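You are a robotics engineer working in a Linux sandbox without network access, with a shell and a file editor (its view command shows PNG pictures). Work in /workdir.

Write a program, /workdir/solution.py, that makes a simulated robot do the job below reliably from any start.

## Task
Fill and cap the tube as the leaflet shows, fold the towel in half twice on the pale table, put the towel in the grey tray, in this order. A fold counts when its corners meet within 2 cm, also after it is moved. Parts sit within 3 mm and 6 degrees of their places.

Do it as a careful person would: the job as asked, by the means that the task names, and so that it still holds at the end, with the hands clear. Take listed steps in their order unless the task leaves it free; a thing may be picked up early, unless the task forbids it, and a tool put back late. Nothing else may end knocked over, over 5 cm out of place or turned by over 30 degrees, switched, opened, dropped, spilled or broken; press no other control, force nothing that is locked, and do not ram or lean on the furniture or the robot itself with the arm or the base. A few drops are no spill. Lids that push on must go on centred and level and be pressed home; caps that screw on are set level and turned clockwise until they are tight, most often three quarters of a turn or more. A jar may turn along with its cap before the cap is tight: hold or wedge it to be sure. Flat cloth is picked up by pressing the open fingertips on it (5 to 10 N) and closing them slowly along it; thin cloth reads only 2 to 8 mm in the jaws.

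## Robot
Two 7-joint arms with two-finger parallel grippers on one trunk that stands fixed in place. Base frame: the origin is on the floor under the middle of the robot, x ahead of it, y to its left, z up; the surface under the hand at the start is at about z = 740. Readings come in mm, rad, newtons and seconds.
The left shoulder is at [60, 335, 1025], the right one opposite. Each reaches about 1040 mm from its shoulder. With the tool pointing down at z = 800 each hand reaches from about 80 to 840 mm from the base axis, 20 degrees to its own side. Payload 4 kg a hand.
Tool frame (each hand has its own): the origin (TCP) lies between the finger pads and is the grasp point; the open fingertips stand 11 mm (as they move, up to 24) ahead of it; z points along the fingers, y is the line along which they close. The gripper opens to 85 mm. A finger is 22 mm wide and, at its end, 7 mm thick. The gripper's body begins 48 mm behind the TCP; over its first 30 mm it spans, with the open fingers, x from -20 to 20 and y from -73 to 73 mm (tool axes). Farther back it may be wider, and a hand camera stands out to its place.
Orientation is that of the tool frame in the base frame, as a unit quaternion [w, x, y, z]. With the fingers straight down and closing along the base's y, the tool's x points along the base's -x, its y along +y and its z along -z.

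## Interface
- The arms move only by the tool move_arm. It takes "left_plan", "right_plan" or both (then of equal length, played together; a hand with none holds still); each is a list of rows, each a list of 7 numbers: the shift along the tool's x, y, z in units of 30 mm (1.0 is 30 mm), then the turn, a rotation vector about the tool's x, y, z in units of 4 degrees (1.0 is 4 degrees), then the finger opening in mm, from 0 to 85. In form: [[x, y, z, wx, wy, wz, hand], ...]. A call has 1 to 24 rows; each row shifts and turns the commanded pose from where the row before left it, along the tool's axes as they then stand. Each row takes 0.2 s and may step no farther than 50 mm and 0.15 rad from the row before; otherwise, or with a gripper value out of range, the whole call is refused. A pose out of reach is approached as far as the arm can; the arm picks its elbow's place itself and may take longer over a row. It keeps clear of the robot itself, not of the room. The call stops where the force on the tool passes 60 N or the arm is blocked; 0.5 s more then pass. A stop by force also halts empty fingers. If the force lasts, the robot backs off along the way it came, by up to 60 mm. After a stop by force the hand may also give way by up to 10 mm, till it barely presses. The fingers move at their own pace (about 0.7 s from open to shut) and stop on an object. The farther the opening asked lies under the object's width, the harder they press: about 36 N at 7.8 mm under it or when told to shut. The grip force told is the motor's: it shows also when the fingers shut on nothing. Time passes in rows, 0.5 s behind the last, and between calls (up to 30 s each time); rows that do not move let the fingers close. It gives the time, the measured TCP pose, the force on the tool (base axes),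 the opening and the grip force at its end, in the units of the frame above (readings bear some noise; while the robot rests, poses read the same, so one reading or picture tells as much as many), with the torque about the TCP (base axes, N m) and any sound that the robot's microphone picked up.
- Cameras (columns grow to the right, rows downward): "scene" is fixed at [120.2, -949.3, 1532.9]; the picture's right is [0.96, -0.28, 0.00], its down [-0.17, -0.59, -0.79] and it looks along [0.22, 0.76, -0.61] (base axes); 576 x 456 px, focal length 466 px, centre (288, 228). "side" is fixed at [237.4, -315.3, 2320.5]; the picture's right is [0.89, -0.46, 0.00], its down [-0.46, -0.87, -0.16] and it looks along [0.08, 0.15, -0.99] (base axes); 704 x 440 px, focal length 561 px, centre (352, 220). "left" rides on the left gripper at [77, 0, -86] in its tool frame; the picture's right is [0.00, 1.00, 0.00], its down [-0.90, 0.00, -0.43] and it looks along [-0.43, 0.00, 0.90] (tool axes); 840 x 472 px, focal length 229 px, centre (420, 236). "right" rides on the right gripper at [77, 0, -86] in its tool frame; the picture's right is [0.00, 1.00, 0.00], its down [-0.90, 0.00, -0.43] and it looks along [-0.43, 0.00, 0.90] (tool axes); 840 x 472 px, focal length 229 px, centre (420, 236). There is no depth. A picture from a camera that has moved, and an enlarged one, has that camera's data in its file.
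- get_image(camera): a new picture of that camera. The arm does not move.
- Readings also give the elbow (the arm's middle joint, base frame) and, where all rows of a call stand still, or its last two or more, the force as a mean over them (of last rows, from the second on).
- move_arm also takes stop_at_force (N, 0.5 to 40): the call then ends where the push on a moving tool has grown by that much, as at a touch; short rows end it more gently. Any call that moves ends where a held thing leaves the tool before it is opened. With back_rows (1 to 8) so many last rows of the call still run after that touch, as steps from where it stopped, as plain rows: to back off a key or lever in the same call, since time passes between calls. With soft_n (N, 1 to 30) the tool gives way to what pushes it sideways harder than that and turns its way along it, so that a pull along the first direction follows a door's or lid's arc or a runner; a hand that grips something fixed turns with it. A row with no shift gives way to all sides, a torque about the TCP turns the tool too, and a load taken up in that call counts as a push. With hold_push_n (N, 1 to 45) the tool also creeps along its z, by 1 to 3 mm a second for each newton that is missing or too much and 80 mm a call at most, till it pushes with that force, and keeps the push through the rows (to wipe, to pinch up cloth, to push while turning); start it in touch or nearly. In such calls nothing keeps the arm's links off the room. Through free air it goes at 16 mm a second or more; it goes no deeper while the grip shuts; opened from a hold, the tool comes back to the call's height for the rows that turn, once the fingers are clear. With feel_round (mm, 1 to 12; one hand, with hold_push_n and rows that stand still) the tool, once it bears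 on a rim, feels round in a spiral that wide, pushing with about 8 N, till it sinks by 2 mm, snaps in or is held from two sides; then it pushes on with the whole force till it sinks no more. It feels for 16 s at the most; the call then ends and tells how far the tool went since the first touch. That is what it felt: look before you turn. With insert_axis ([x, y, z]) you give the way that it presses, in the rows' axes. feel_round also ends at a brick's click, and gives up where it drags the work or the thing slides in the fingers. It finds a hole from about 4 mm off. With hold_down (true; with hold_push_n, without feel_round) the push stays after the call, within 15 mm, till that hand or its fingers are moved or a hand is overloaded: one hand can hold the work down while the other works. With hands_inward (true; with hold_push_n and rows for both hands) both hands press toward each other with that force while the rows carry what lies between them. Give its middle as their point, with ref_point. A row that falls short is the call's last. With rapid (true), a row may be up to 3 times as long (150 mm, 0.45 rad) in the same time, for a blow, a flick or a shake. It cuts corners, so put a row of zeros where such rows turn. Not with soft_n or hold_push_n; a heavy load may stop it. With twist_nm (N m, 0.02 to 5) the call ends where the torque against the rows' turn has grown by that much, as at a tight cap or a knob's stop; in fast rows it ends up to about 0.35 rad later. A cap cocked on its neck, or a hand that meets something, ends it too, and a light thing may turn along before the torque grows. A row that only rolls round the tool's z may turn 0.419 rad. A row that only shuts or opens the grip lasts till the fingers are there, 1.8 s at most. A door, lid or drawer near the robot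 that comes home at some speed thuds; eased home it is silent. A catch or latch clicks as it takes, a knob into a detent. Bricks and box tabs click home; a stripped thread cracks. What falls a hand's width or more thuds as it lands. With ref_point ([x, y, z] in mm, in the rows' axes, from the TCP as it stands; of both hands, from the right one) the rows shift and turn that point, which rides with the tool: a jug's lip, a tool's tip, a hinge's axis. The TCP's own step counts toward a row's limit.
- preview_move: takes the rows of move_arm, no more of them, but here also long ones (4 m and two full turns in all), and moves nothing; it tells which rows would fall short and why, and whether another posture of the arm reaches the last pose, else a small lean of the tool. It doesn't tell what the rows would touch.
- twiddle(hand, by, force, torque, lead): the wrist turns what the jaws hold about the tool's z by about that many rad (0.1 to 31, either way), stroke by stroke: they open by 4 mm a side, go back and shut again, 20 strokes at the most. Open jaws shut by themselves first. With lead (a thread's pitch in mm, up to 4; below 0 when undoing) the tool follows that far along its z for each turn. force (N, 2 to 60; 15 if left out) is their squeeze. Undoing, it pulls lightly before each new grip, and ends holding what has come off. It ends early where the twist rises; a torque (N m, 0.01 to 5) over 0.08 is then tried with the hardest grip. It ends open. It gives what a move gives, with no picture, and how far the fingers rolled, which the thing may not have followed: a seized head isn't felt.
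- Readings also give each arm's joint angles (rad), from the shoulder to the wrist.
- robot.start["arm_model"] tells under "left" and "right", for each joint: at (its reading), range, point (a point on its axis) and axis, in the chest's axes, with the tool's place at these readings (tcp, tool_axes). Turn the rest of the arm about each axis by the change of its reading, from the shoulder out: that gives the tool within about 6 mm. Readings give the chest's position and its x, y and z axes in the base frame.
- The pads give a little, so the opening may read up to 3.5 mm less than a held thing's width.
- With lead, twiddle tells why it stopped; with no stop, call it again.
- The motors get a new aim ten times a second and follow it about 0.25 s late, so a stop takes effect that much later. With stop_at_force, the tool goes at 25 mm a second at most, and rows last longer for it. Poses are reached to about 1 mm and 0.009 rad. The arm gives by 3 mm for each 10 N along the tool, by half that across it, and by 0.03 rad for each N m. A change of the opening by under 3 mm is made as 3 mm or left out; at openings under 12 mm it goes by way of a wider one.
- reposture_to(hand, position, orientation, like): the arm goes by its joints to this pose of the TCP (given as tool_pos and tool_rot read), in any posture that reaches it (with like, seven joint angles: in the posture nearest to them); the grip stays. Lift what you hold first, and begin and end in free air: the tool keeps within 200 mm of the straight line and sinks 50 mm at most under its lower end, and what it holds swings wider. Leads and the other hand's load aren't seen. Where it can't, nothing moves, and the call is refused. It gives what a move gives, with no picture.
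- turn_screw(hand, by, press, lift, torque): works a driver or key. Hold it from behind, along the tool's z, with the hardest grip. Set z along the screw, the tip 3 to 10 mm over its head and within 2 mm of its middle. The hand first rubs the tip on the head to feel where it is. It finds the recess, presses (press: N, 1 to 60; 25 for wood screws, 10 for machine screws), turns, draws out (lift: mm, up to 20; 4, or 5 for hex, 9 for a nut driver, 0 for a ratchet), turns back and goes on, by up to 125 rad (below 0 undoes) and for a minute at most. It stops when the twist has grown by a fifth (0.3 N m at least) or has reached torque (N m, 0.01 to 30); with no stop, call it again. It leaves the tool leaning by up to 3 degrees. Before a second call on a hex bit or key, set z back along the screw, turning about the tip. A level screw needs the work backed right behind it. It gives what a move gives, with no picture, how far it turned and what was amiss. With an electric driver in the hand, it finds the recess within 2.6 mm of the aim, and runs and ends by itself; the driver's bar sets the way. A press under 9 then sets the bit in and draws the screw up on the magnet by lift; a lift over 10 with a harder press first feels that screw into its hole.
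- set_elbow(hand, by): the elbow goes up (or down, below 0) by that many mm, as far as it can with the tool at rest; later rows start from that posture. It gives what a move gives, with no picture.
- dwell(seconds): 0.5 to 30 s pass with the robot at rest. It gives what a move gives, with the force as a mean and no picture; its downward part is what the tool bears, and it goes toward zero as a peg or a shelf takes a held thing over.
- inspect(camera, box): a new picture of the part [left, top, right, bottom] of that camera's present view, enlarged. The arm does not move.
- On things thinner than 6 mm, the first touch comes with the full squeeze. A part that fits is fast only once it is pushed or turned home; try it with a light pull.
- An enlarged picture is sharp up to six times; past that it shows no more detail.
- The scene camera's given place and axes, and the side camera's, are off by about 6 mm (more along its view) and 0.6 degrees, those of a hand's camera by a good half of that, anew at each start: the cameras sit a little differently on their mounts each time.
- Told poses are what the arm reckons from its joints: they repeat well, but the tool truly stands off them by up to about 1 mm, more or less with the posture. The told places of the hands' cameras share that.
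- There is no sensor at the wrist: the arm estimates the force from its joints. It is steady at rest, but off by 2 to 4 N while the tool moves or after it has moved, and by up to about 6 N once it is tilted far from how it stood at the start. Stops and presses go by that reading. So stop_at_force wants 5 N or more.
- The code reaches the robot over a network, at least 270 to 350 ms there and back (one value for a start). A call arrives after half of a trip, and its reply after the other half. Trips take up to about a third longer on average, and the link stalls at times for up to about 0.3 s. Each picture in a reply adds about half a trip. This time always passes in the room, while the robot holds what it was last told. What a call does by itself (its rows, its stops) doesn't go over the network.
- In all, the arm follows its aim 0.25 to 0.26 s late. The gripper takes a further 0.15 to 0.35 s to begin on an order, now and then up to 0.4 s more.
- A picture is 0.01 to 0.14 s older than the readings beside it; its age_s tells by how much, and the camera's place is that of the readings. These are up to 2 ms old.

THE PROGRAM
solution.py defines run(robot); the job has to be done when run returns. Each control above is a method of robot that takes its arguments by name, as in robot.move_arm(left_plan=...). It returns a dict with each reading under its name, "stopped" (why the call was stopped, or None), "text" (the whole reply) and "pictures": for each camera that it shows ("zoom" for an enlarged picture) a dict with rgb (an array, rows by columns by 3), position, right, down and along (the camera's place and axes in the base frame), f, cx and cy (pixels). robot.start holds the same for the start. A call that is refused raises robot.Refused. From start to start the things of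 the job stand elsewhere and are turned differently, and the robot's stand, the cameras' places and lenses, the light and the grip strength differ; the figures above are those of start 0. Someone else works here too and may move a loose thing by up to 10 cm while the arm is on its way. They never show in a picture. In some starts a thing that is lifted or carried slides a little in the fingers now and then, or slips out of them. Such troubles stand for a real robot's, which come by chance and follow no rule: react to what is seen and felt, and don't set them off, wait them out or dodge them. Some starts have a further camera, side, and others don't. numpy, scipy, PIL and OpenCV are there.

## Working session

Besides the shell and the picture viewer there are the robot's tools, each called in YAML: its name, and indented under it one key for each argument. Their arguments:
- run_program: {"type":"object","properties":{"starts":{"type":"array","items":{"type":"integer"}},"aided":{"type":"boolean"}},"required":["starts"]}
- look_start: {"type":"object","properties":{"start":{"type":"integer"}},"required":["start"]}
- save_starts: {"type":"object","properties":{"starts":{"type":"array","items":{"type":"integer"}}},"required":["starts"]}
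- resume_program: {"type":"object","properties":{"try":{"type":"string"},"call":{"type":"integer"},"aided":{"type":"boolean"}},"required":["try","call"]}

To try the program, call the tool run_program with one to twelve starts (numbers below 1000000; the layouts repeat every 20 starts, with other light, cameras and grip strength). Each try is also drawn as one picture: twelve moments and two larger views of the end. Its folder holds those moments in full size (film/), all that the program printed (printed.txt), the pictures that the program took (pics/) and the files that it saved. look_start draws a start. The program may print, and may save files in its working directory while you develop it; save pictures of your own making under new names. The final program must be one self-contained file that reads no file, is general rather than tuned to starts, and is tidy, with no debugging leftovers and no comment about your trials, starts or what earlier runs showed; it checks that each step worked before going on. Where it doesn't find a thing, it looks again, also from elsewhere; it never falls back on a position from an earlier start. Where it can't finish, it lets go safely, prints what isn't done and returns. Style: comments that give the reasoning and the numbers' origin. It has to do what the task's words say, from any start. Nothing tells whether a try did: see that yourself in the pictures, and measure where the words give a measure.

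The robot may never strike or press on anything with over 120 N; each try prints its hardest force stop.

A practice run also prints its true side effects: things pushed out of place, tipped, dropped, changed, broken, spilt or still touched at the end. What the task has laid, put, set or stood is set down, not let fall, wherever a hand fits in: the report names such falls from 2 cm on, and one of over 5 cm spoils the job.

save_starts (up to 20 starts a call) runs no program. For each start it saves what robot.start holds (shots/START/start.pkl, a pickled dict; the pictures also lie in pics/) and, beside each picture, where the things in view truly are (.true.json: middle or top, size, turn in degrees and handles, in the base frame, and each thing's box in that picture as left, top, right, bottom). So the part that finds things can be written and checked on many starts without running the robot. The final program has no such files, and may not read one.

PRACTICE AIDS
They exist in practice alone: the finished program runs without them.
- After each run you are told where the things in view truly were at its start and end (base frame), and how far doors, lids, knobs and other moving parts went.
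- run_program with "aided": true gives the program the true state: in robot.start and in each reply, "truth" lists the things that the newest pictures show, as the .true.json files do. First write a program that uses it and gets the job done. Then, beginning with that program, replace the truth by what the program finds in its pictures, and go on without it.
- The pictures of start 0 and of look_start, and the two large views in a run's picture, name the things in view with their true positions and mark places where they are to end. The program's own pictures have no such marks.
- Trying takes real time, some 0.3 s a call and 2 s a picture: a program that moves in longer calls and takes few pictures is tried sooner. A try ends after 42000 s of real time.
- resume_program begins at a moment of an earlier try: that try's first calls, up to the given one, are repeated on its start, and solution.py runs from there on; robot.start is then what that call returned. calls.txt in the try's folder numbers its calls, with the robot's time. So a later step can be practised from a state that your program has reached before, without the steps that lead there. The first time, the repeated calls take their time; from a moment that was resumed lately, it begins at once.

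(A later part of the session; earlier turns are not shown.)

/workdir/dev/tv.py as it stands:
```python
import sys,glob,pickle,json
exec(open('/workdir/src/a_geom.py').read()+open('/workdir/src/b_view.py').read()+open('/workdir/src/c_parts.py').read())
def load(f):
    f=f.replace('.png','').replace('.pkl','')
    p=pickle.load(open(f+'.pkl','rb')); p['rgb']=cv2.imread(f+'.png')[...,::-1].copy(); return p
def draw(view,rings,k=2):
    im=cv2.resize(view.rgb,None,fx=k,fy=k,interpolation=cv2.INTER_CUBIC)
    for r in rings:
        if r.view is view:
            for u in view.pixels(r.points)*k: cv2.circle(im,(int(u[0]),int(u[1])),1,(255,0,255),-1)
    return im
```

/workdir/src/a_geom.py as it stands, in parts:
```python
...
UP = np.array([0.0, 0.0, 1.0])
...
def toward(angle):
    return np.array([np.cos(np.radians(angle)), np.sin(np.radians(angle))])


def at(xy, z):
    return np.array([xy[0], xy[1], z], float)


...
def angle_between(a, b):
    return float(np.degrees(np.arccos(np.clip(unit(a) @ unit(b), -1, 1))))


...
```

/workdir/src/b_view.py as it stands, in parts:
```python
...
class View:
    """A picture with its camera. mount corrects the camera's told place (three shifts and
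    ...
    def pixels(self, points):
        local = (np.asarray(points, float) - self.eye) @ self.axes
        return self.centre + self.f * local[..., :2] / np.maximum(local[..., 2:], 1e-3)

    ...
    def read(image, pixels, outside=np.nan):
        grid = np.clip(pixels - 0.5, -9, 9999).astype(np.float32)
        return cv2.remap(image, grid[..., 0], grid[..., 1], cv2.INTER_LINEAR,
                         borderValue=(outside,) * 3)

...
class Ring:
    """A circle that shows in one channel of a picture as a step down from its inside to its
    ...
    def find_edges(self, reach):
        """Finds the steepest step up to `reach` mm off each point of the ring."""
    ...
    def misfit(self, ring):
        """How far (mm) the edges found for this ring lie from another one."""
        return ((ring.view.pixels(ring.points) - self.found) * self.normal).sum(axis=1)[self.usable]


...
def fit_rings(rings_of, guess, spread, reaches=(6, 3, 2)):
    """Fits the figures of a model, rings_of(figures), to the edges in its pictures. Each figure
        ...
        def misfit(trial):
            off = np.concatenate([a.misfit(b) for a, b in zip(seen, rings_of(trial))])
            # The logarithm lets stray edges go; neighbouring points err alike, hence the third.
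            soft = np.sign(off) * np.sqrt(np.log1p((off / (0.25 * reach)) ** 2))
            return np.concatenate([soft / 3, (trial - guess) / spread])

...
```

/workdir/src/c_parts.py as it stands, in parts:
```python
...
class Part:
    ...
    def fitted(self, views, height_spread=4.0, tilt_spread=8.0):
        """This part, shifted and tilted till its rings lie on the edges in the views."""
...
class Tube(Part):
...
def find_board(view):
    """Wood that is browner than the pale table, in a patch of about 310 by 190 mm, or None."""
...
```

run_program:
  starts: [0,1,5,8,13,16,18]
  aided: true

```text
start 0: the program ran to its end; ended at 142 s after 97 calls; force stops 0; side effects: none; picture: runs/013_start0/film.png
truly, at the start (base frame, mm): clear tube middle [503.0, 201.0, 837.0], turned -99.0 degrees; practice shuttle middle [294.0, 255.0, 790.0], turned 95.0 degrees; practice shuttle middle [372.0, 285.0, 790.0], turned -165.0 degrees; practice shuttle middle [462.0, 306.0, 790.0], turned -138.0 degrees; practice shuttle middle [403.0, 163.0, 790.0], turned 95.0 degrees; pull cap middle [299.0, 153.0, 761.0], turned 95.0 degrees; towel middle [338.0, -124.0, 761.0], its own corners [[247.0, -118.0, 743.0], [323.0, -68.0, 743.0], [306.0, -39.0, 774.0], [440.0, -260.0, 754.0]], 25% lying open; pale table top [615.0, -125.0, 740.0], turned -90.0 degrees; grey tray top [419.0, -487.0, 744.0], turned 91.0 degrees; shuttle board middle [398.0, 213.0, 746.0], turned -85.0 degrees; tube leaflet middle [743.0, -179.0, 873.0], turned -89.0 degrees
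truly, at the end (base frame, mm): clear tube middle [503.0, 201.0, 837.0], turned -99.0 degrees; practice shuttle middle [294.0, 255.0, 790.0], turned 95.0 degrees; practice shuttle middle [502.0, 200.0, 821.0], turned -168.0 degrees; practice shuttle middle [502.0, 200.0, 794.0], turned -135.0 degrees; practice shuttle middle [415.0, 301.0, 765.0], turned -28.0 degrees; pull cap middle [299.0, 153.0, 761.0], turned 95.0 degrees; towel middle [338.0, -124.0, 761.0], its own corners [[247.0, -118.0, 743.0], [323.0, -68.0, 743.0], [306.0, -39.0, 774.0], [440.0, -260.0, 754.0]], 25% lying open; pale table top [615.0, -125.0, 740.0], turned -90.0 degrees; grey tray top [419.0, -487.0, 744.0], turned 91.0 degrees; shuttle board middle [398.0, 213.0, 746.0], turned -85.0 degrees; grey tray middle [419.0, -487.0, 755.0], turned -89.0 degrees
EXC Failed('the left hand was stopped on its way')

start 1: the program ran to its end; ended at 377 s after 252 calls; force stops 0; side effects: none; picture: runs/013_start1/film.png
truly, at the start (base frame, mm): clear tube middle [470.0, 105.0, 835.0], turned -22.0 degrees; practice shuttle middle [287.0, 327.0, 790.0], turned -119.0 degrees; practice shuttle middle [401.0, 281.0, 790.0], turned 83.0 degrees; practice shuttle middle [497.0, 331.0, 787.0], turned -146.0 degrees; practice shuttle middle [388.0, 180.0, 790.0], turned 83.0 degrees; pull cap middle [285.0, 192.0, 761.0], turned 83.0 degrees; towel middle [370.0, -163.0, 762.0], its own corners [[273.0, -147.0, 744.0], [350.0, -103.0, 744.0], [354.0, -79.0, 764.0], [448.0, -313.0, 751.0]], 27% lying open; pale table top [615.0, -125.0, 740.0], turned -90.0 degrees; grey tray top [384.0, -503.0, 744.0], turned 90.0 degrees; shuttle board middle [394.0, 230.0, 746.0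], turned -97.0 degrees
truly, at the end (base frame, mm): clear tube middle [477.0, 169.0, 837.0], turned -23.0 degrees; practice shuttle middle [478.0, 166.0, 847.0], turned -119.0 degrees; practice shuttle middle [455.0, 281.0, 767.0], turned 17.0 degrees; practice shuttle middle [477.0, 168.0, 821.0], turned -132.0 degrees; practice shuttle middle [477.0, 168.0, 794.0], turned 98.0 degrees; pull cap middle [285.0, 192.0, 761.0], turned 83.0 degrees; towel middle [370.0, -163.0, 762.0], its own corners [[273.0, -147.0, 744.0], [350.0, -103.0, 744.0], [354.0, -79.0, 764.0], [448.0, -313.0, 751.0]], 27% lying open; pale table top [615.0, -125.0, 740.0], turned -90.0 degrees; grey tray top [384.0, -503.0, 744.0], turned 90.0 degrees; shuttle board middle [394.0, 230.0, 746.0], turned -97.0 degrees; grey tray middle [384.0, -503.0, 755.0], turned -90.0 degrees
EXC Failed('not all four shuttles are in the tube')

start 5: the program ran to its end; ended at 197 s after 133 calls; force stops 0; side effects: none; picture: runs/013_start5/film.png
truly, at the start (base frame, mm): clear tube middle [523.0, 196.0, 837.0], turned -106.0 degrees; practice shuttle middle [350.0, 375.0, 790.0], turned -2.0 degrees; practice shuttle middle [462.0, 328.0, 790.0], turned -123.0 degrees; practice shuttle middle [556.0, 314.0, 790.0], turned 68.0 degrees; practice shuttle middle [423.0, 225.0, 790.0], turned 74.0 degrees; pull cap middle [323.0, 253.0, 761.0], turned 74.0 degrees; towel middle [419.0, -36.0, 762.0], its own corners [[333.0, -16.0, 743.0], [412.0, 19.0, 744.0], [398.0, 51.0, 772.0], [492.0, -188.0, 754.0]], 26% lying open; pale table top [665.0, -75.0, 740.0], turned -90.0 degrees; grey tray top [440.0, -438.0, 744.0], turned 97.0 degrees; shuttle board middle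 [437.0, 273.0, 746.0], turned -106.0 degrees
truly, at the end (base frame, mm): clear tube middle [523.0, 196.0, 837.0], turned -106.0 degrees; practice shuttle middle [523.0, 196.0, 847.0], turned 1.0 degrees; practice shuttle middle [523.0, 196.0, 821.0], turned -129.0 degrees; practice shuttle middle [716.0, 424.0, 759.0], turned 69.0 degrees; practice shuttle middle [523.0, 196.0, 794.0], turned 73.0 degrees; pull cap middle [323.0, 253.0, 761.0], turned 74.0 degrees; towel middle [419.0, -36.0, 762.0], its own corners [[333.0, -16.0, 743.0], [412.0, 19.0, 744.0], [398.0, 51.0, 772.0], [492.0, -188.0, 754.0]], 26% lying open; pale table top [665.0, -75.0, 740.0], turned -90.0 degrees; grey tray top [440.0, -438.0, 744.0], turned 97.0 degrees; grey tray middle [440.0, -438.0, 755.0], turned -83.0 degrees; shuttle board middle [437.0, 273.0, 746.0], turned -106.0 degrees
EXC Failed('the left hand was stopped on its way')

start 8: the program ran to its end; ended at 212 s after 158 calls; force stops 0; side effects: none; picture: runs/013_start8/film.png
truly, at the start (base frame, mm): clear tube middle [563.0, 223.0, 837.0], turned -89.0 degrees; practice shuttle middle [357.0, 321.0, 790.0], turned 91.0 degrees; practice shuttle middle [457.0, 323.0, 790.0], turned 91.0 degrees; practice shuttle middle [556.0, 364.0, 790.0], turned 9.0 degrees; practice shuttle middle [464.0, 182.0, 790.0], turned 164.0 degrees; pull cap middle [355.0, 219.0, 761.0], turned 91.0 degrees; towel middle [429.0, -22.0, 761.0], its own corners [[334.0, -24.0, 743.0], [400.0, 33.0, 744.0], [399.0, 66.0, 747.0], [550.0, -137.0, 758.0]], 27% lying open; pale table top [665.0, -75.0, 740.0], turned -90.0 degrees; grey tray top [424.0, -439.0, 744.0], turned 94.0 degrees; shuttle board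 middle [458.0, 271.0, 746.0], turned -89.0 degrees; tube leaflet middle [774.0, -102.0, 873.0], turned -103.0 degrees
truly, at the end (base frame, mm): clear tube middle [563.0, 222.0, 837.0], turned -89.0 degrees; practice shuttle middle [564.0, 221.0, 874.0], turned 89.0 degrees; practice shuttle middle [563.0, 221.0, 847.0], turned 93.0 degrees; practice shuttle middle [563.0, 222.0, 821.0], turned 8.0 degrees; practice shuttle middle [563.0, 222.0, 794.0], turned 169.0 degrees; pull cap middle [563.0, 222.0, 932.0], turned 95.0 degrees; towel middle [429.0, -22.0, 761.0], its own corners [[334.0, -24.0, 743.0], [400.0, 33.0, 744.0], [399.0, 66.0, 747.0], [550.0, -137.0, 758.0]], 27% lying open; pale table top [665.0, -75.0, 740.0], turned -90.0 degrees; grey tray top [424.0, -439.0, 744.0], turned 94.0 degrees; shuttle board middle [458.0, 271.0, 746.0], turned -89.0 degrees; grey tray middle [424.0, -439.0, 755.0], turned -86.0 degrees

start 13: the program ran to its end; ended at 203 s after 149 calls; force stops 0; side effects: none; picture: runs/013_start13/film.png
truly, at the start (base frame, mm): clear tube middle [543.0, 262.0, 837.0], turned -83.0 degrees; practice shuttle middle [328.0, 338.0, 790.0], turned 97.0 degrees; practice shuttle middle [435.0, 385.0, 790.0], turned -38.0 degrees; practice shuttle middle [527.0, 363.0, 790.0], turned 97.0 degrees; practice shuttle middle [440.0, 249.0, 790.0], turned 97.0 degrees; pull cap middle [337.0, 237.0, 761.0], turned 97.0 degrees; towel middle [461.0, -49.0, 761.0], its own corners [[365.0, -53.0, 743.0], [430.0, 7.0, 743.0], [431.0, 33.0, 746.0], [588.0, -160.0, 752.0]], 27% lying open; pale table top [665.0, -75.0, 740.0], turned -90.0 degrees; grey tray top [424.0, -471.0, 744.0], turned 86.0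 degrees; shuttle board middle [434.0, 299.0, 746.0], turned -83.0 degrees
truly, at the end (base frame, mm): clear tube middle [545.0, 261.0, 837.0], turned -83.0 degrees; practice shuttle middle [546.0, 260.0, 873.0], turned 96.0 degrees; practice shuttle middle [545.0, 261.0, 847.0], turned -35.0 degrees; practice shuttle middle [544.0, 261.0, 794.0], turned 85.0 degrees; practice shuttle middle [544.0, 261.0, 821.0], turned 97.0 degrees; pull cap middle [545.0, 261.0, 932.0], turned 100.0 degrees; towel middle [461.0, -49.0, 761.0], its own corners [[365.0, -53.0, 743.0], [430.0, 7.0, 743.0], [431.0, 33.0, 746.0], [588.0, -160.0, 752.0]], 27% lying open; pale table top [665.0, -75.0, 740.0], turned -90.0 degrees; grey tray top [424.0, -471.0, 744.0], turned 86.0 degrees; shuttle board middle [434.0, 299.0, 746.0], turned -83.0 degrees; grey tray middle [424.0, -471.0, 755.0], turned -94.0 degrees

start 16: the program ran to its end; ended at 53 s after 31 calls; force stops 0; side effects: none; picture: runs/013_start16/film.png
truly, at the start (base frame, mm): clear tube middle [504.0, 127.0, 837.0], turned -93.0 degrees; practice shuttle middle [306.0, 275.0, 790.0], turned 110.0 degrees; practice shuttle middle [427.0, 295.0, 787.0], turned -74.0 degrees; practice shuttle middle [522.0, 268.0, 790.0], turned 29.0 degrees; practice shuttle middle [419.0, 128.0, 790.0], turned -179.0 degrees; pull cap middle [292.0, 149.0, 761.0], turned -106.0 degrees; towel middle [424.0, -147.0, 761.0], its own corners [[330.0, -134.0, 743.0], [404.0, -87.0, 743.0], [406.0, -62.0, 760.0], [520.0, -284.0, 745.0]], 27% lying open; pale table top [615.0, -125.0, 740.0], turned -90.0 degrees; grey tray top [381.0, -509.0, 744.0], turned 94.0 degrees; shuttle board middle [403.0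, 182.0, 746.0], turned -93.0 degrees; grey tray middle [381.0, -509.0, 755.0], turned -86.0 degrees; tube leaflet middle [763.0, -55.0, 873.0], turned -85.0 degrees
truly, at the end (base frame, mm): clear tube middle [504.0, 127.0, 837.0], turned -93.0 degrees; practice shuttle middle [306.0, 275.0, 790.0], turned 110.0 degrees; practice shuttle middle [427.0, 295.0, 787.0], turned -74.0 degrees; practice shuttle middle [522.0, 268.0, 790.0], turned 29.0 degrees; practice shuttle middle [419.0, 128.0, 790.0], turned -179.0 degrees; pull cap middle [292.0, 149.0, 761.0], turned -106.0 degrees; towel middle [424.0, -147.0, 761.0], its own corners [[330.0, -134.0, 743.0], [404.0, -87.0, 743.0], [406.0, -62.0, 760.0], [520.0, -284.0, 745.0]], 27% lying open; pale table top [615.0, -125.0, 740.0], turned -90.0 degrees; grey tray top [381.0, -509.0, 744.0], turned 94.0 degrees; shuttle board middle [403.0, 182.0, 746.0], turned -93.0 degrees; grey tray middle [381.0, -509.0, 755.0], turned -86.0 degrees; tube leaflet middle [763.0, -55.0, 873.0], turned -85.0 degrees
EXC Failed('the tube was not found')

start 18: the program ran to its end; ended at 192 s after 136 calls; force stops 0; side effects: ck shuttle0 is still touched; picture: runs/013_start18/film.png
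truly, at the start (base frame, mm): clear tube middle [522.0, 161.0, 837.0], turned -90.0 degrees; practice shuttle middle [318.0, 263.0, 790.0], turned 90.0 degrees; practice shuttle middle [419.0, 300.0, 790.0], turned 54.0 degrees; practice shuttle middle [531.0, 282.0, 790.0], turned -88.0 degrees; practice shuttle middle [428.0, 141.0, 790.0], turned -61.0 degrees; pull cap middle [314.0, 161.0, 761.0], turned 90.0 degrees; towel middle [389.0, -69.0, 762.0], its own corners [[306.0, -56.0, 743.0], [373.0, -11.0, 743.0], [371.0, 20.0, 767.0], [490.0, -209.0, 751.0]], 26% lying open; pale table top [615.0, -125.0, 740.0], turned -90.0 degrees; grey tray top [401.0, -498.0, 744.0], turned 88.0 degrees; shuttle board middle [418.0, 211.0, 746.0], turned -90.0 degrees; tube leaflet middle [725.0, -63.0, 873.0], turned -80.0 degrees
truly, at the end (base frame, mm): clear tube middle [502.0, -7.0, 777.0], turned 25.0 degrees; practice shuttle middle [545.0, 195.0, 1007.0], turned 81.0 degrees; practice shuttle middle [551.0, -209.0, 760.0], turned -60.0 degrees; practice shuttle middle [510.0, -22.0, 763.0], turned 7.0 degrees; practice shuttle middle [497.0, 6.0, 767.0], turned -54.0 degrees; pull cap middle [314.0, 161.0, 761.0], turned 90.0 degrees; towel middle [388.0, -70.0, 762.0], its own corners [[306.0, -56.0, 743.0], [373.0, -11.0, 743.0], [370.0, 20.0, 768.0], [489.0, -210.0, 746.0]], 26% lying open; pale table top [615.0, -125.0, 740.0], turned -90.0 degrees; grey tray top [401.0, -498.0, 744.0], turned 88.0 degrees; shuttle board middle [418.0, 211.0, 746.0], turned -90.0 degrees; grey tray middle [401.0, -498.0, 755.0], turned -92.0 degrees; tube leaflet middle [725.0, -63.0, 873.0], turned -80.0 degrees
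EXC Failed('the tube was not found')
```

```bash
cd /workdir; f(){ grep -v '^  File\|^    \|^Trace' runs/013_start$1/log.txt | sed -e 's/the commanded pose.*//' | cut -c1-170; }; for s in 0 5; do echo == $s; f $s | tail -9; done; echo == 16; f 16 | head -8;  echo == 18; f 18 | grep -n -A22 "fallen" | head -40; echo == 1; f 1 | tail -12; echo; for s in 8 13; do f $s | grep -E "push|end|inserted 4"; done
```

```text
== 0
#82 t118 rim [502.6 200.5 837.9] t0.0 seen[0.8 0.1] ERR [-0.4 -0.5  0.9] t0
#87 t125 release [500.6 201.4 917.4] [500.5 201.6 917.1]
#89 t128 inserted 2 tcp[500.8, 201.5, 977.7] F[0.2, -0.2, -1.4] w33.5 tube[503 201 837] t0 pr[ -1  -1 821] t3 pr[ -1  -1 794] t0
#93 t132 shuttle [287.1 264.  787.4] t17.1 seen[0.5 0.3] ERR [-6.9  9.  -2.6] t0
#93 t132 fallen [414.1 301.3 763.7] t110.6 ERR [-0.9  0.3 -1.3] t107 [302.3 255.  767.9] t104.6 ERR [  8.3  -0.  -22.1] t0
#96 t138 fallen [413.1 298.6 763.7] t110.6 ERR [-1.9 -2.4 -1.3] t107
#96 t138 grasp [404.8 331.7 769.8] 104.1 [  7.3 -29.1] 33.6 0.0
   #97 the left upper arm leant on something, up to 84 N / hardest press of base, trunk or arm so far: 82 N / stops so far: 1 / stopped in row 4 (left hand): the arm was 
<run_path>.Failed: the left hand was stopped on its way
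== 5
#112 t160 rim [522.5 194.9 836.2] t0.0 seen[0.7 0.1] ERR [-0.5 -1.1 -0.8] t0
#115 t165 release [524.7 194.6 915.7] [524.8 194.2 915.5]
#117 t168 inserted 3 tcp[524.4, 194.6, 975.7] F[-0.4, -0.5, 1.8] w33.1 tube[523 196 837] t0 pr[  0   0 847] t2 pr[  0   0 821] t1 pr[  0   0 794] t0
#120 t171 tube [521.8 194.7 835.9] t0.0 seen[1. 0.] ERR [-1.2 -1.3 -1.1] t0
#120 t171 count 3 [np.float64(0.8), np.float64(0.8), np.float64(1.7), np.float64(1.0)] [521.2 194.2 845.8] t1.6 seen[1.  0.7] ERR [-1.8 -1.8 -1.2] t2
#132 t193 shuttle [735.  393.4 789.4] t11.8 seen[0.4 0.5] ERR [ 19.  -30.6  30.4] t104
#132 t193 fallen [716.4 423.1 759.9] t104.6 ERR [ 0.4 -0.9  0.9] t104
   #133 the left forearm leant on something, up to 39 N / stops so far: 1 / stopped in row 7 (left hand): the arm was blocked; 
<run_path>.Failed: the left hand was stopped on its way
== 16
#0 t0 drop 1
#8 t13 mount [ 1.5 -8.3 12.3 -0.3 -0.2 -0.1]
#11 t21 tube [504.1 126.2 837.5] t0.0 seen[0.4 0.2] ERR [ 0.1 -0.8  0.5] t0
#11 t21 search [505.5 126.  837.5] t0.3 ERR [ 1.5 -1.   0.5] t0 1.4130212
#14 t25 tube [503.8 126.5 837.6] t0.0 seen[0.4 0.3] ERR [-0.2 -0.5  0.6] t0
#16 t29 search [504.  126.  837.5] t0.6 ERR [ 0.  -1.   0.5] t0 0.53696924
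#18 t32 search [504.5 127.5 837.5] t0.5 ERR [0.5 0.5 0.5] t0 1.0936108
#21 t35 tube [503.9 126.7 837.5] t0.0 seen[0.4 0.2] ERR [-0.1 -0.3  0.5] t0
== 18
29:#78 t111 fallen [555.6 298.9 763.7] t110.6 ERR [-0.4  0.9 -1.3] t107
30:#81 t116 fallen [555.7 296.8 763.7] t110.6 ERR [-0.3 -1.2 -1.3] t107
31-#81 t116 grasp [558.4 330.8 769.8] 85.4 [ -2.4 -29.9] 79.1 0.0
32-#88 t127 tube [522.1 159.5 838.1] t0.0 seen[0.6 0.3] ERR [ 0.1 -1.5  1.1] t0
33-#88 t127 count 2 [np.float64(0.9), np.float64(1.5), np.float64(1.0), np.float64(0.8)] [519.9 158.6 822.3] t4.9 seen[0.8 0.6] ERR [-0.1 -1.4  1.3] t5
34-#96 t136 inhand [522.9 167.7 995.4] t1.4 seen[0.8 0.4] ERR [ 1.9  9.7 -0.6] t5
35-   #100 stopped in row 4 (left hand): the force on the tool changed by as much as was asked; 
36-#100 t143 release [517.8 134.2 946.6] [517.8 134.1 999.2]
37-#102 t148 inserted 3 tcp[517.9, 134.2, 1059.0] F[-1.3, 0.1, 1.8] w40.0 tube[522 161 837] t0 pr[ 10  18 940] t88 pr[ -2   0 821] t5 pr[ -2   0 794] t0
38-#106 t153 shuttle [317.4 263.2 791.7] t0.9 seen[1.  0.9] ERR [-0.6  0.2  1.7] t0
39-#106 t153 grasp [316.8 263.5 835. ] 150.0 [ 0.8 -0.4] 42.8 0.0
40-#113 t164 tube [522.9 160.4 838.5] t0.0 seen[0.8 0. ] ERR [ 0.9 -0.6  1.5] t0
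41-#113 t164 count 2 [np.float64(1.1), np.float64(1.2), np.float64(0.9), np.float64(1.0)] [523.4 162.  821.9] t1.2 seen[0.7 0.4] ERR [3.4 1.  0.9] t5
42-#115 t164 inhand [ 455.   197.7 1006. ] t0.4 seen[1. 1.] ERR [-1.  -0.3  2. ] t1
43-#123 t173 inhand [519.2 161.6 968.6] t5.0 seen[0.6 0.8] ERR [-12.8   6.6  -8.4] t22
44-#123 t173 rim [517.9 159.3 838.4] t0.0 seen[0.1 0. ] ERR [ 15.9 166.3  61.4] t90
45-#126 t176 tube [524.7 159.9 837.3] t0.0 seen[0.2 0.3] ERR [ 22.7 166.9  60.3] t90
46-#126 t176 search [ 3.730e+02 -4.000e-01  8.357e+02] t11.4 ERR [-129.     6.6   58.7] t90 0.5513614
47-#128 t179 search [332.1 173.5 834.8] t14.0 ERR [-169.9  180.5   57.8] t90 0.6302225
48-#132 t185 search [387.5 325.6 836.8] t7.0 ERR [-114.5  332.6   59.8] t90 0.5372388
49-#134 t189 search [298.8 141.3 835.6] t11.9 ERR [-203.2  148.3   58.6] t90 0.522749
50-#136 t192 search [451.5 235.5 837. ] t6.3 ERR [-50.5 242.5  60. ] t90 0.6019182
51-<run_path>.Failed: the tube was not found
== 1
#235 t348 fallen [454.8 278.9 767.9] t104.6 ERR [-0.2 -2.1  0.9] t104
#235 t348 grasp [475.9 263.  774.5] 143.0 [ 0. -0.] 0.6 0.0
   #237 stopped in row 4 (left hand): the force on the tool changed by as much as was asked; 
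#237 t354 LOST stopped in row 4 (left hand): the force on the tool changed by as much as was asked; 
#242 t359 tube [476.9 167.9 837.3] t0.0 seen[0.9 0. ] ERR [-0.1 -1.1  0.3] t0
#242 t359 count 3 [np.float64(0.6), np.float64(0.8), np.float64(1.5), np.float64(1.1)] [476.4 164.6 847.1] t2.5 seen[1.  0.5] ERR [-0.6 -1.4  0.1] t3
#248 t368 shuttle [436.1 301.3 788.1] t13.3 seen[0.4 0.4] ERR [-18.9  20.3  21.1] t104
#248 t368 fallen [454.8 279.  767.9] t104.6 ERR [-0.2 -2.   0.9] t104
#248 t368 grasp [475.9 263.  774.5] 142.9 [ 0. -0.] 0.4 0.0
   #250 stopped in row 4 (left hand): the force on the tool changed by as much as was asked; 
#250 t374 LOST stopped in row 4 (left hand): the force on the tool changed by as much as was asked; 
<run_path>.Failed: not all four shuttles are in the tube

#95 t128 inserted 4 tcp[562.3, 222.9, 976.8] F[2.0, -0.4, -0.6] w32.8 tube[563 223 837] t0 pr[  0  -1 847] t2 pr[  0  -1 820] t1 pr[  0  -1 794] t0
#120 t162 inserted 4 tcp[563.9, 223.2, 978.1] F[1.6, -0.2, -0.3] w32.8 tube[563 223 837] t0 pr[  1  -1 874] t1 pr[  0  -1 847] t2 pr[  0  -1 821] t1 pr[  0  -1 794] t0
#151 t202 push 10 False 5.6 tcp[565.3, 219.6, 956.9] F[2.6, -1.0, 9.0] w10.0 tube[564 222 838] t0 pu[  1  -1 933] t3
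#152 t204 push 18 False 6.6 tcp[565.7, 219.9, 955.9] F[0.8, -0.5, 17.2] w10.0 tube[565 222 837] t0 pu[  0  -1 932] t2
#153 t205 push 26 True 7.8 tcp[565.6, 220.3, 954.7] F[-0.1, -0.4, 26.8] w10.0 tube[565 222 837] t0 pu[  0  -1 931] t0
#158 t211 end tcp[554.9, 298.2, 1030.2] F[2.7, -0.4, -0.2] w30.0 tube[563 222 837] t0 pr[  1  -1 874] t1 pr[  0  -1 847] t1 pr[  0   0 821] t1 pr[  0   0 794] t0 pu[  0  
#115 t159 inserted 4 tcp[546.1, 260.6, 977.5] F[-3.3, 1.6, -0.9] w33.2 tube[544 262 837] t0 pr[  1   0 873] t1 pr[  0   1 847] t3 pr[ -1   0 794] t0 pr[ -1   0 821] t2
#142 t193 push 10 False 8.3 tcp[544.5, 261.3, 955.7] F[-2.4, 0.4, 9.9] w10.0 tube[545 261 837] t0 pu[ -1   0 933] t1
#143 t194 push 18 False 8.8 tcp[545.1, 260.8, 955.2] F[-3.7, 1.4, 17.8] w10.0 tube[545 261 837] t0 pu[  0   0 932] t1
#144 t196 push 26 True 9.7 tcp[545.4, 261.0, 954.3] F[-5.2, 1.2, 25.9] w10.0 tube[545 261 837] t0 pu[  1   0 931] t0
#149 t202 end tcp[530.8, 338.0, 1030.1] F[-1.3, 0.1, 0.9] w30.0 tube[545 261 837] t0 pr[  1  -1 873] t1 pr[  0   0 847] t3 pr[ -1   0 794] t0 pr[ -1   0 821] t2 pu[  0   
```

```bash
cd /workdir
python3 - <<'EOF'
exec(open('/workdir/dev/tv.py').read())
for s in range(20):
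    st=pickle.load(open(f'/workdir/shots/{s}/start.pkl','rb')); v=View(st['pictures']['left'])
    T=json.load(open(f'/workdir/shots/{s}/pics/000_left.true.json')); T=T if isinstance(T,list) else T.get('things',T)
    b=find_board(v); sh=[t for t in T if 'prac' in t['name']]
    def val(ch,P): return v.read(ch,v.pixels(np.array(P,float))[None])[0]
    ring=np.array([at(np.array(t['centre'][:2])+25*toward(a),760) for t in sh for a in range(0,360,20)])
    tab=[at(b.centre+[x,-130],740) for x in range(-150,200,10)]+[at(b.centre+[x,150],740) for x in range(-150,200,10)]
    brd=[at(b.centre+[x,0],748) for x in range(-130,130,10)]
    print(s,'skirt',np.nanpercentile(val(v.yellow,ring),[25,60]).round(2),'table',np.nanpercentile(val(v.yellow,tab),[50,85]).round(2),'board',np.nanmedian(val(v.yellow,brd)).round(2),'med',np.median(v.yellow).round(2),end=' | ' if s%2==0 else '\n')
v=View(load('/workdir/runs/013_start16/011_leftz')); 
cv2.imwrite('/workdir/view/a.png',cv2.resize(np.hstack([v.rgb[...,::-1],cv2.cvtColor(np.uint8(np.isnan(v.clear))*255,cv2.COLOR_GRAY2BGR)]),None,fx=.6,fy=.6))
EOF
```

```text
0 skirt [0.76 1.36] table [0.11 0.13] board 0.08 med 0.11 | 1 skirt [0.62 1.14] table [0.11 0.13] board 0.11 med 0.1
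2 skirt [0.74 1.13] table [0.18 0.2 ] board 0.18 med 0.18 | 3 skirt [0.65 1.28] table [0.14 0.18] board 0.14 med 0.14
4 skirt [0.55 1.22] table [0.14 0.17] board 0.11 med 0.14 | 5 skirt [0.7  1.31] table [0.2  0.22] board 0.18 med 0.11
6 skirt [0.88 1.22] table [0.15 0.17] board 0.13 med 0.13 | 7 skirt [0.8  1.21] table [0.19 0.23] board 0.18 med 0.19
8 skirt [0.82 1.27] table [0.12 0.14] board 0.09 med 0.12 | 9 skirt [0.85 1.31] table [0.19 0.19] board 0.18 med 0.17
10 skirt [0.37 1.11] table [0.16 0.2 ] board 0.17 med 0.15 | 11 skirt [0.83 1.35] table [0.21 0.23] board 0.21 med 0.2
12 skirt [0.34 1.26] table [0.13 0.16] board 0.12 med 0.14 | 13 skirt [0.84 1.31] table [0.13 0.15] board 0.11 med 0.13
14 skirt [0.82 1.32] table [0.14 0.17] board 0.13 med 0.13 | 15 skirt [0.23 0.96] table [0.16 0.17] board 0.12 med 0.14
16 skirt [0.9  1.23] table [0.18 0.19] board 0.19 med 0.17 | 17 skirt [0.86 1.32] table [0.18 0.19] board 0.16 med 0.17
18 skirt [0.64 1.27] table [0.13 0.15] board 0.1 med 0.13 | 19 skirt [0.81 1.26] table [0.14 0.16] board 0.1 med 0.14
```

View /workdir/view/a.png

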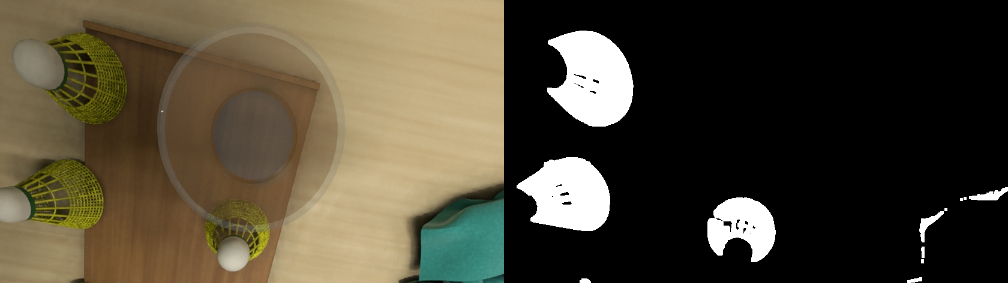

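```bash
cd /workdir; grep -h mount runs/01[023]_start*/log.txt | awk '{$1="";$2="";print}' | paste -sd' ' | cut -c1-1200; python3 - <<'EOF'
exec(open('/workdir/dev/tv.py').read())
m=np.array([1.5,-8.3,12.3,-.3,-.2,-.1])
v=View(load('/workdir/runs/013_start16/011_leftz'),m); print(v.eye)
for hs in (1,5):
    t=Tube([504,126,748]).fitted([v],hs,0.01); print(t.foot,t.shares,angle_between(v.eye-t.top,UP))
f,sh=fit_rings(lambda f:[Ring(v,'clear',[f[0],f[1],927],UP,f[2])],[504,126,37.5],[5,5,2]); print(f,sh)
r=Ring(v,'clear',[504,126,927],UP,37.5,v.eye-t.foot,100); r.find_edges(2); print(r.misfit(r).round(1))
EOF
```

```text
  mount [-0.4 -2.8 4.4 -0.2 0.4 0.2]   mount [ 0.5 0. -5.3 0.3 0.1 -0. ]   mount [-1.5 -0.3 0.8 -0.7 0.1 0.3]   mount [-0.6 -0. 4.4 -0.1 0.2 0.2]   mount [ 1.4 -7.2 11. -0.2 -0.2 0. ]   mount [-1.4 0.7 1.2 -0.1 -0.3 -0.1]   mount [-2.5 0.2 1.8 -0.1 -0. 0. ]   mount [-0.3 -0.9 -1.1 0.4 0. 0. ]   mount [ 1. -0.9 -3.1 0.2 -0. -0. ]   mount [ 1.5 0.1 -1.4 0.3 0.2 -0.1]   mount [ 0.8 -7.1 8. -0.2 -0.1 0.1]   mount [-2.4 -1. 1.8 -0.2 0. -0. ]   mount [-1.3 0.3 -0.2 -0. -0.1 0.1]   mount [-1.5 1.8 0.4 0.1 -0.4 -0.2]   mount [-0.2 -2.8 -1.9 0.1 -0. 0.1]   mount [ 0.9 -0.1 -0.6 0. 0.1 0. ]   mount [ 0.4 -0.7 1.4 0. 0.3 0. ]   mount [ 1.2 -1. -2.1 0.3 -0. -0.1]   mount [-0.2 -1.7 2.5 0.1 -0.1 -0. ]   mount [ 1.5 -8.3 12.3 -0.3 -0.2 -0.1]   mount [-2.5 -1.1 2.8 -0.2 0. 0.1]   mount [-0.1 -3.3 4.7 -0.1 -0.1 -0.1]   mount [ 1.3 -0.4 -0.3 0. 0. 0.1]
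[ 507.3856   125.39359 1072.01846]
[503.92723078 126.20182177 747.91820647] [0.44444444 0.13888889] 1.401698262976191
[505.39976985 126.64334478 743.50824015] [0.88888889 0.        ] 0.8991038293183246
[505.43966586 126.62092797  36.37453017] [0.88888889]
[ 1.9  1.9  1.8  1.8  1.7  1.6  1.6  1.6  1.4  1.4  1.3  1.3  1.1  1.
  1.   0.9  0.8  0.8  0.8  0.6  0.5  0.5  0.5  0.4  0.1  0.1  0.2  0.3
  0.3  0.   0.   0.1  0.3  0.1  0.  -0.6 -0.6 -0.5 -0.3 -0.3 -0.3 -0.5
 -0.6 -0.6 -0.7 -0.6 -0.6 -0.5 -0.2 -0.4 -0.6  0.1 -0.1 -0.6 -0.6 -0.6
 -0.2  0.   0.   0.   0. ]
```

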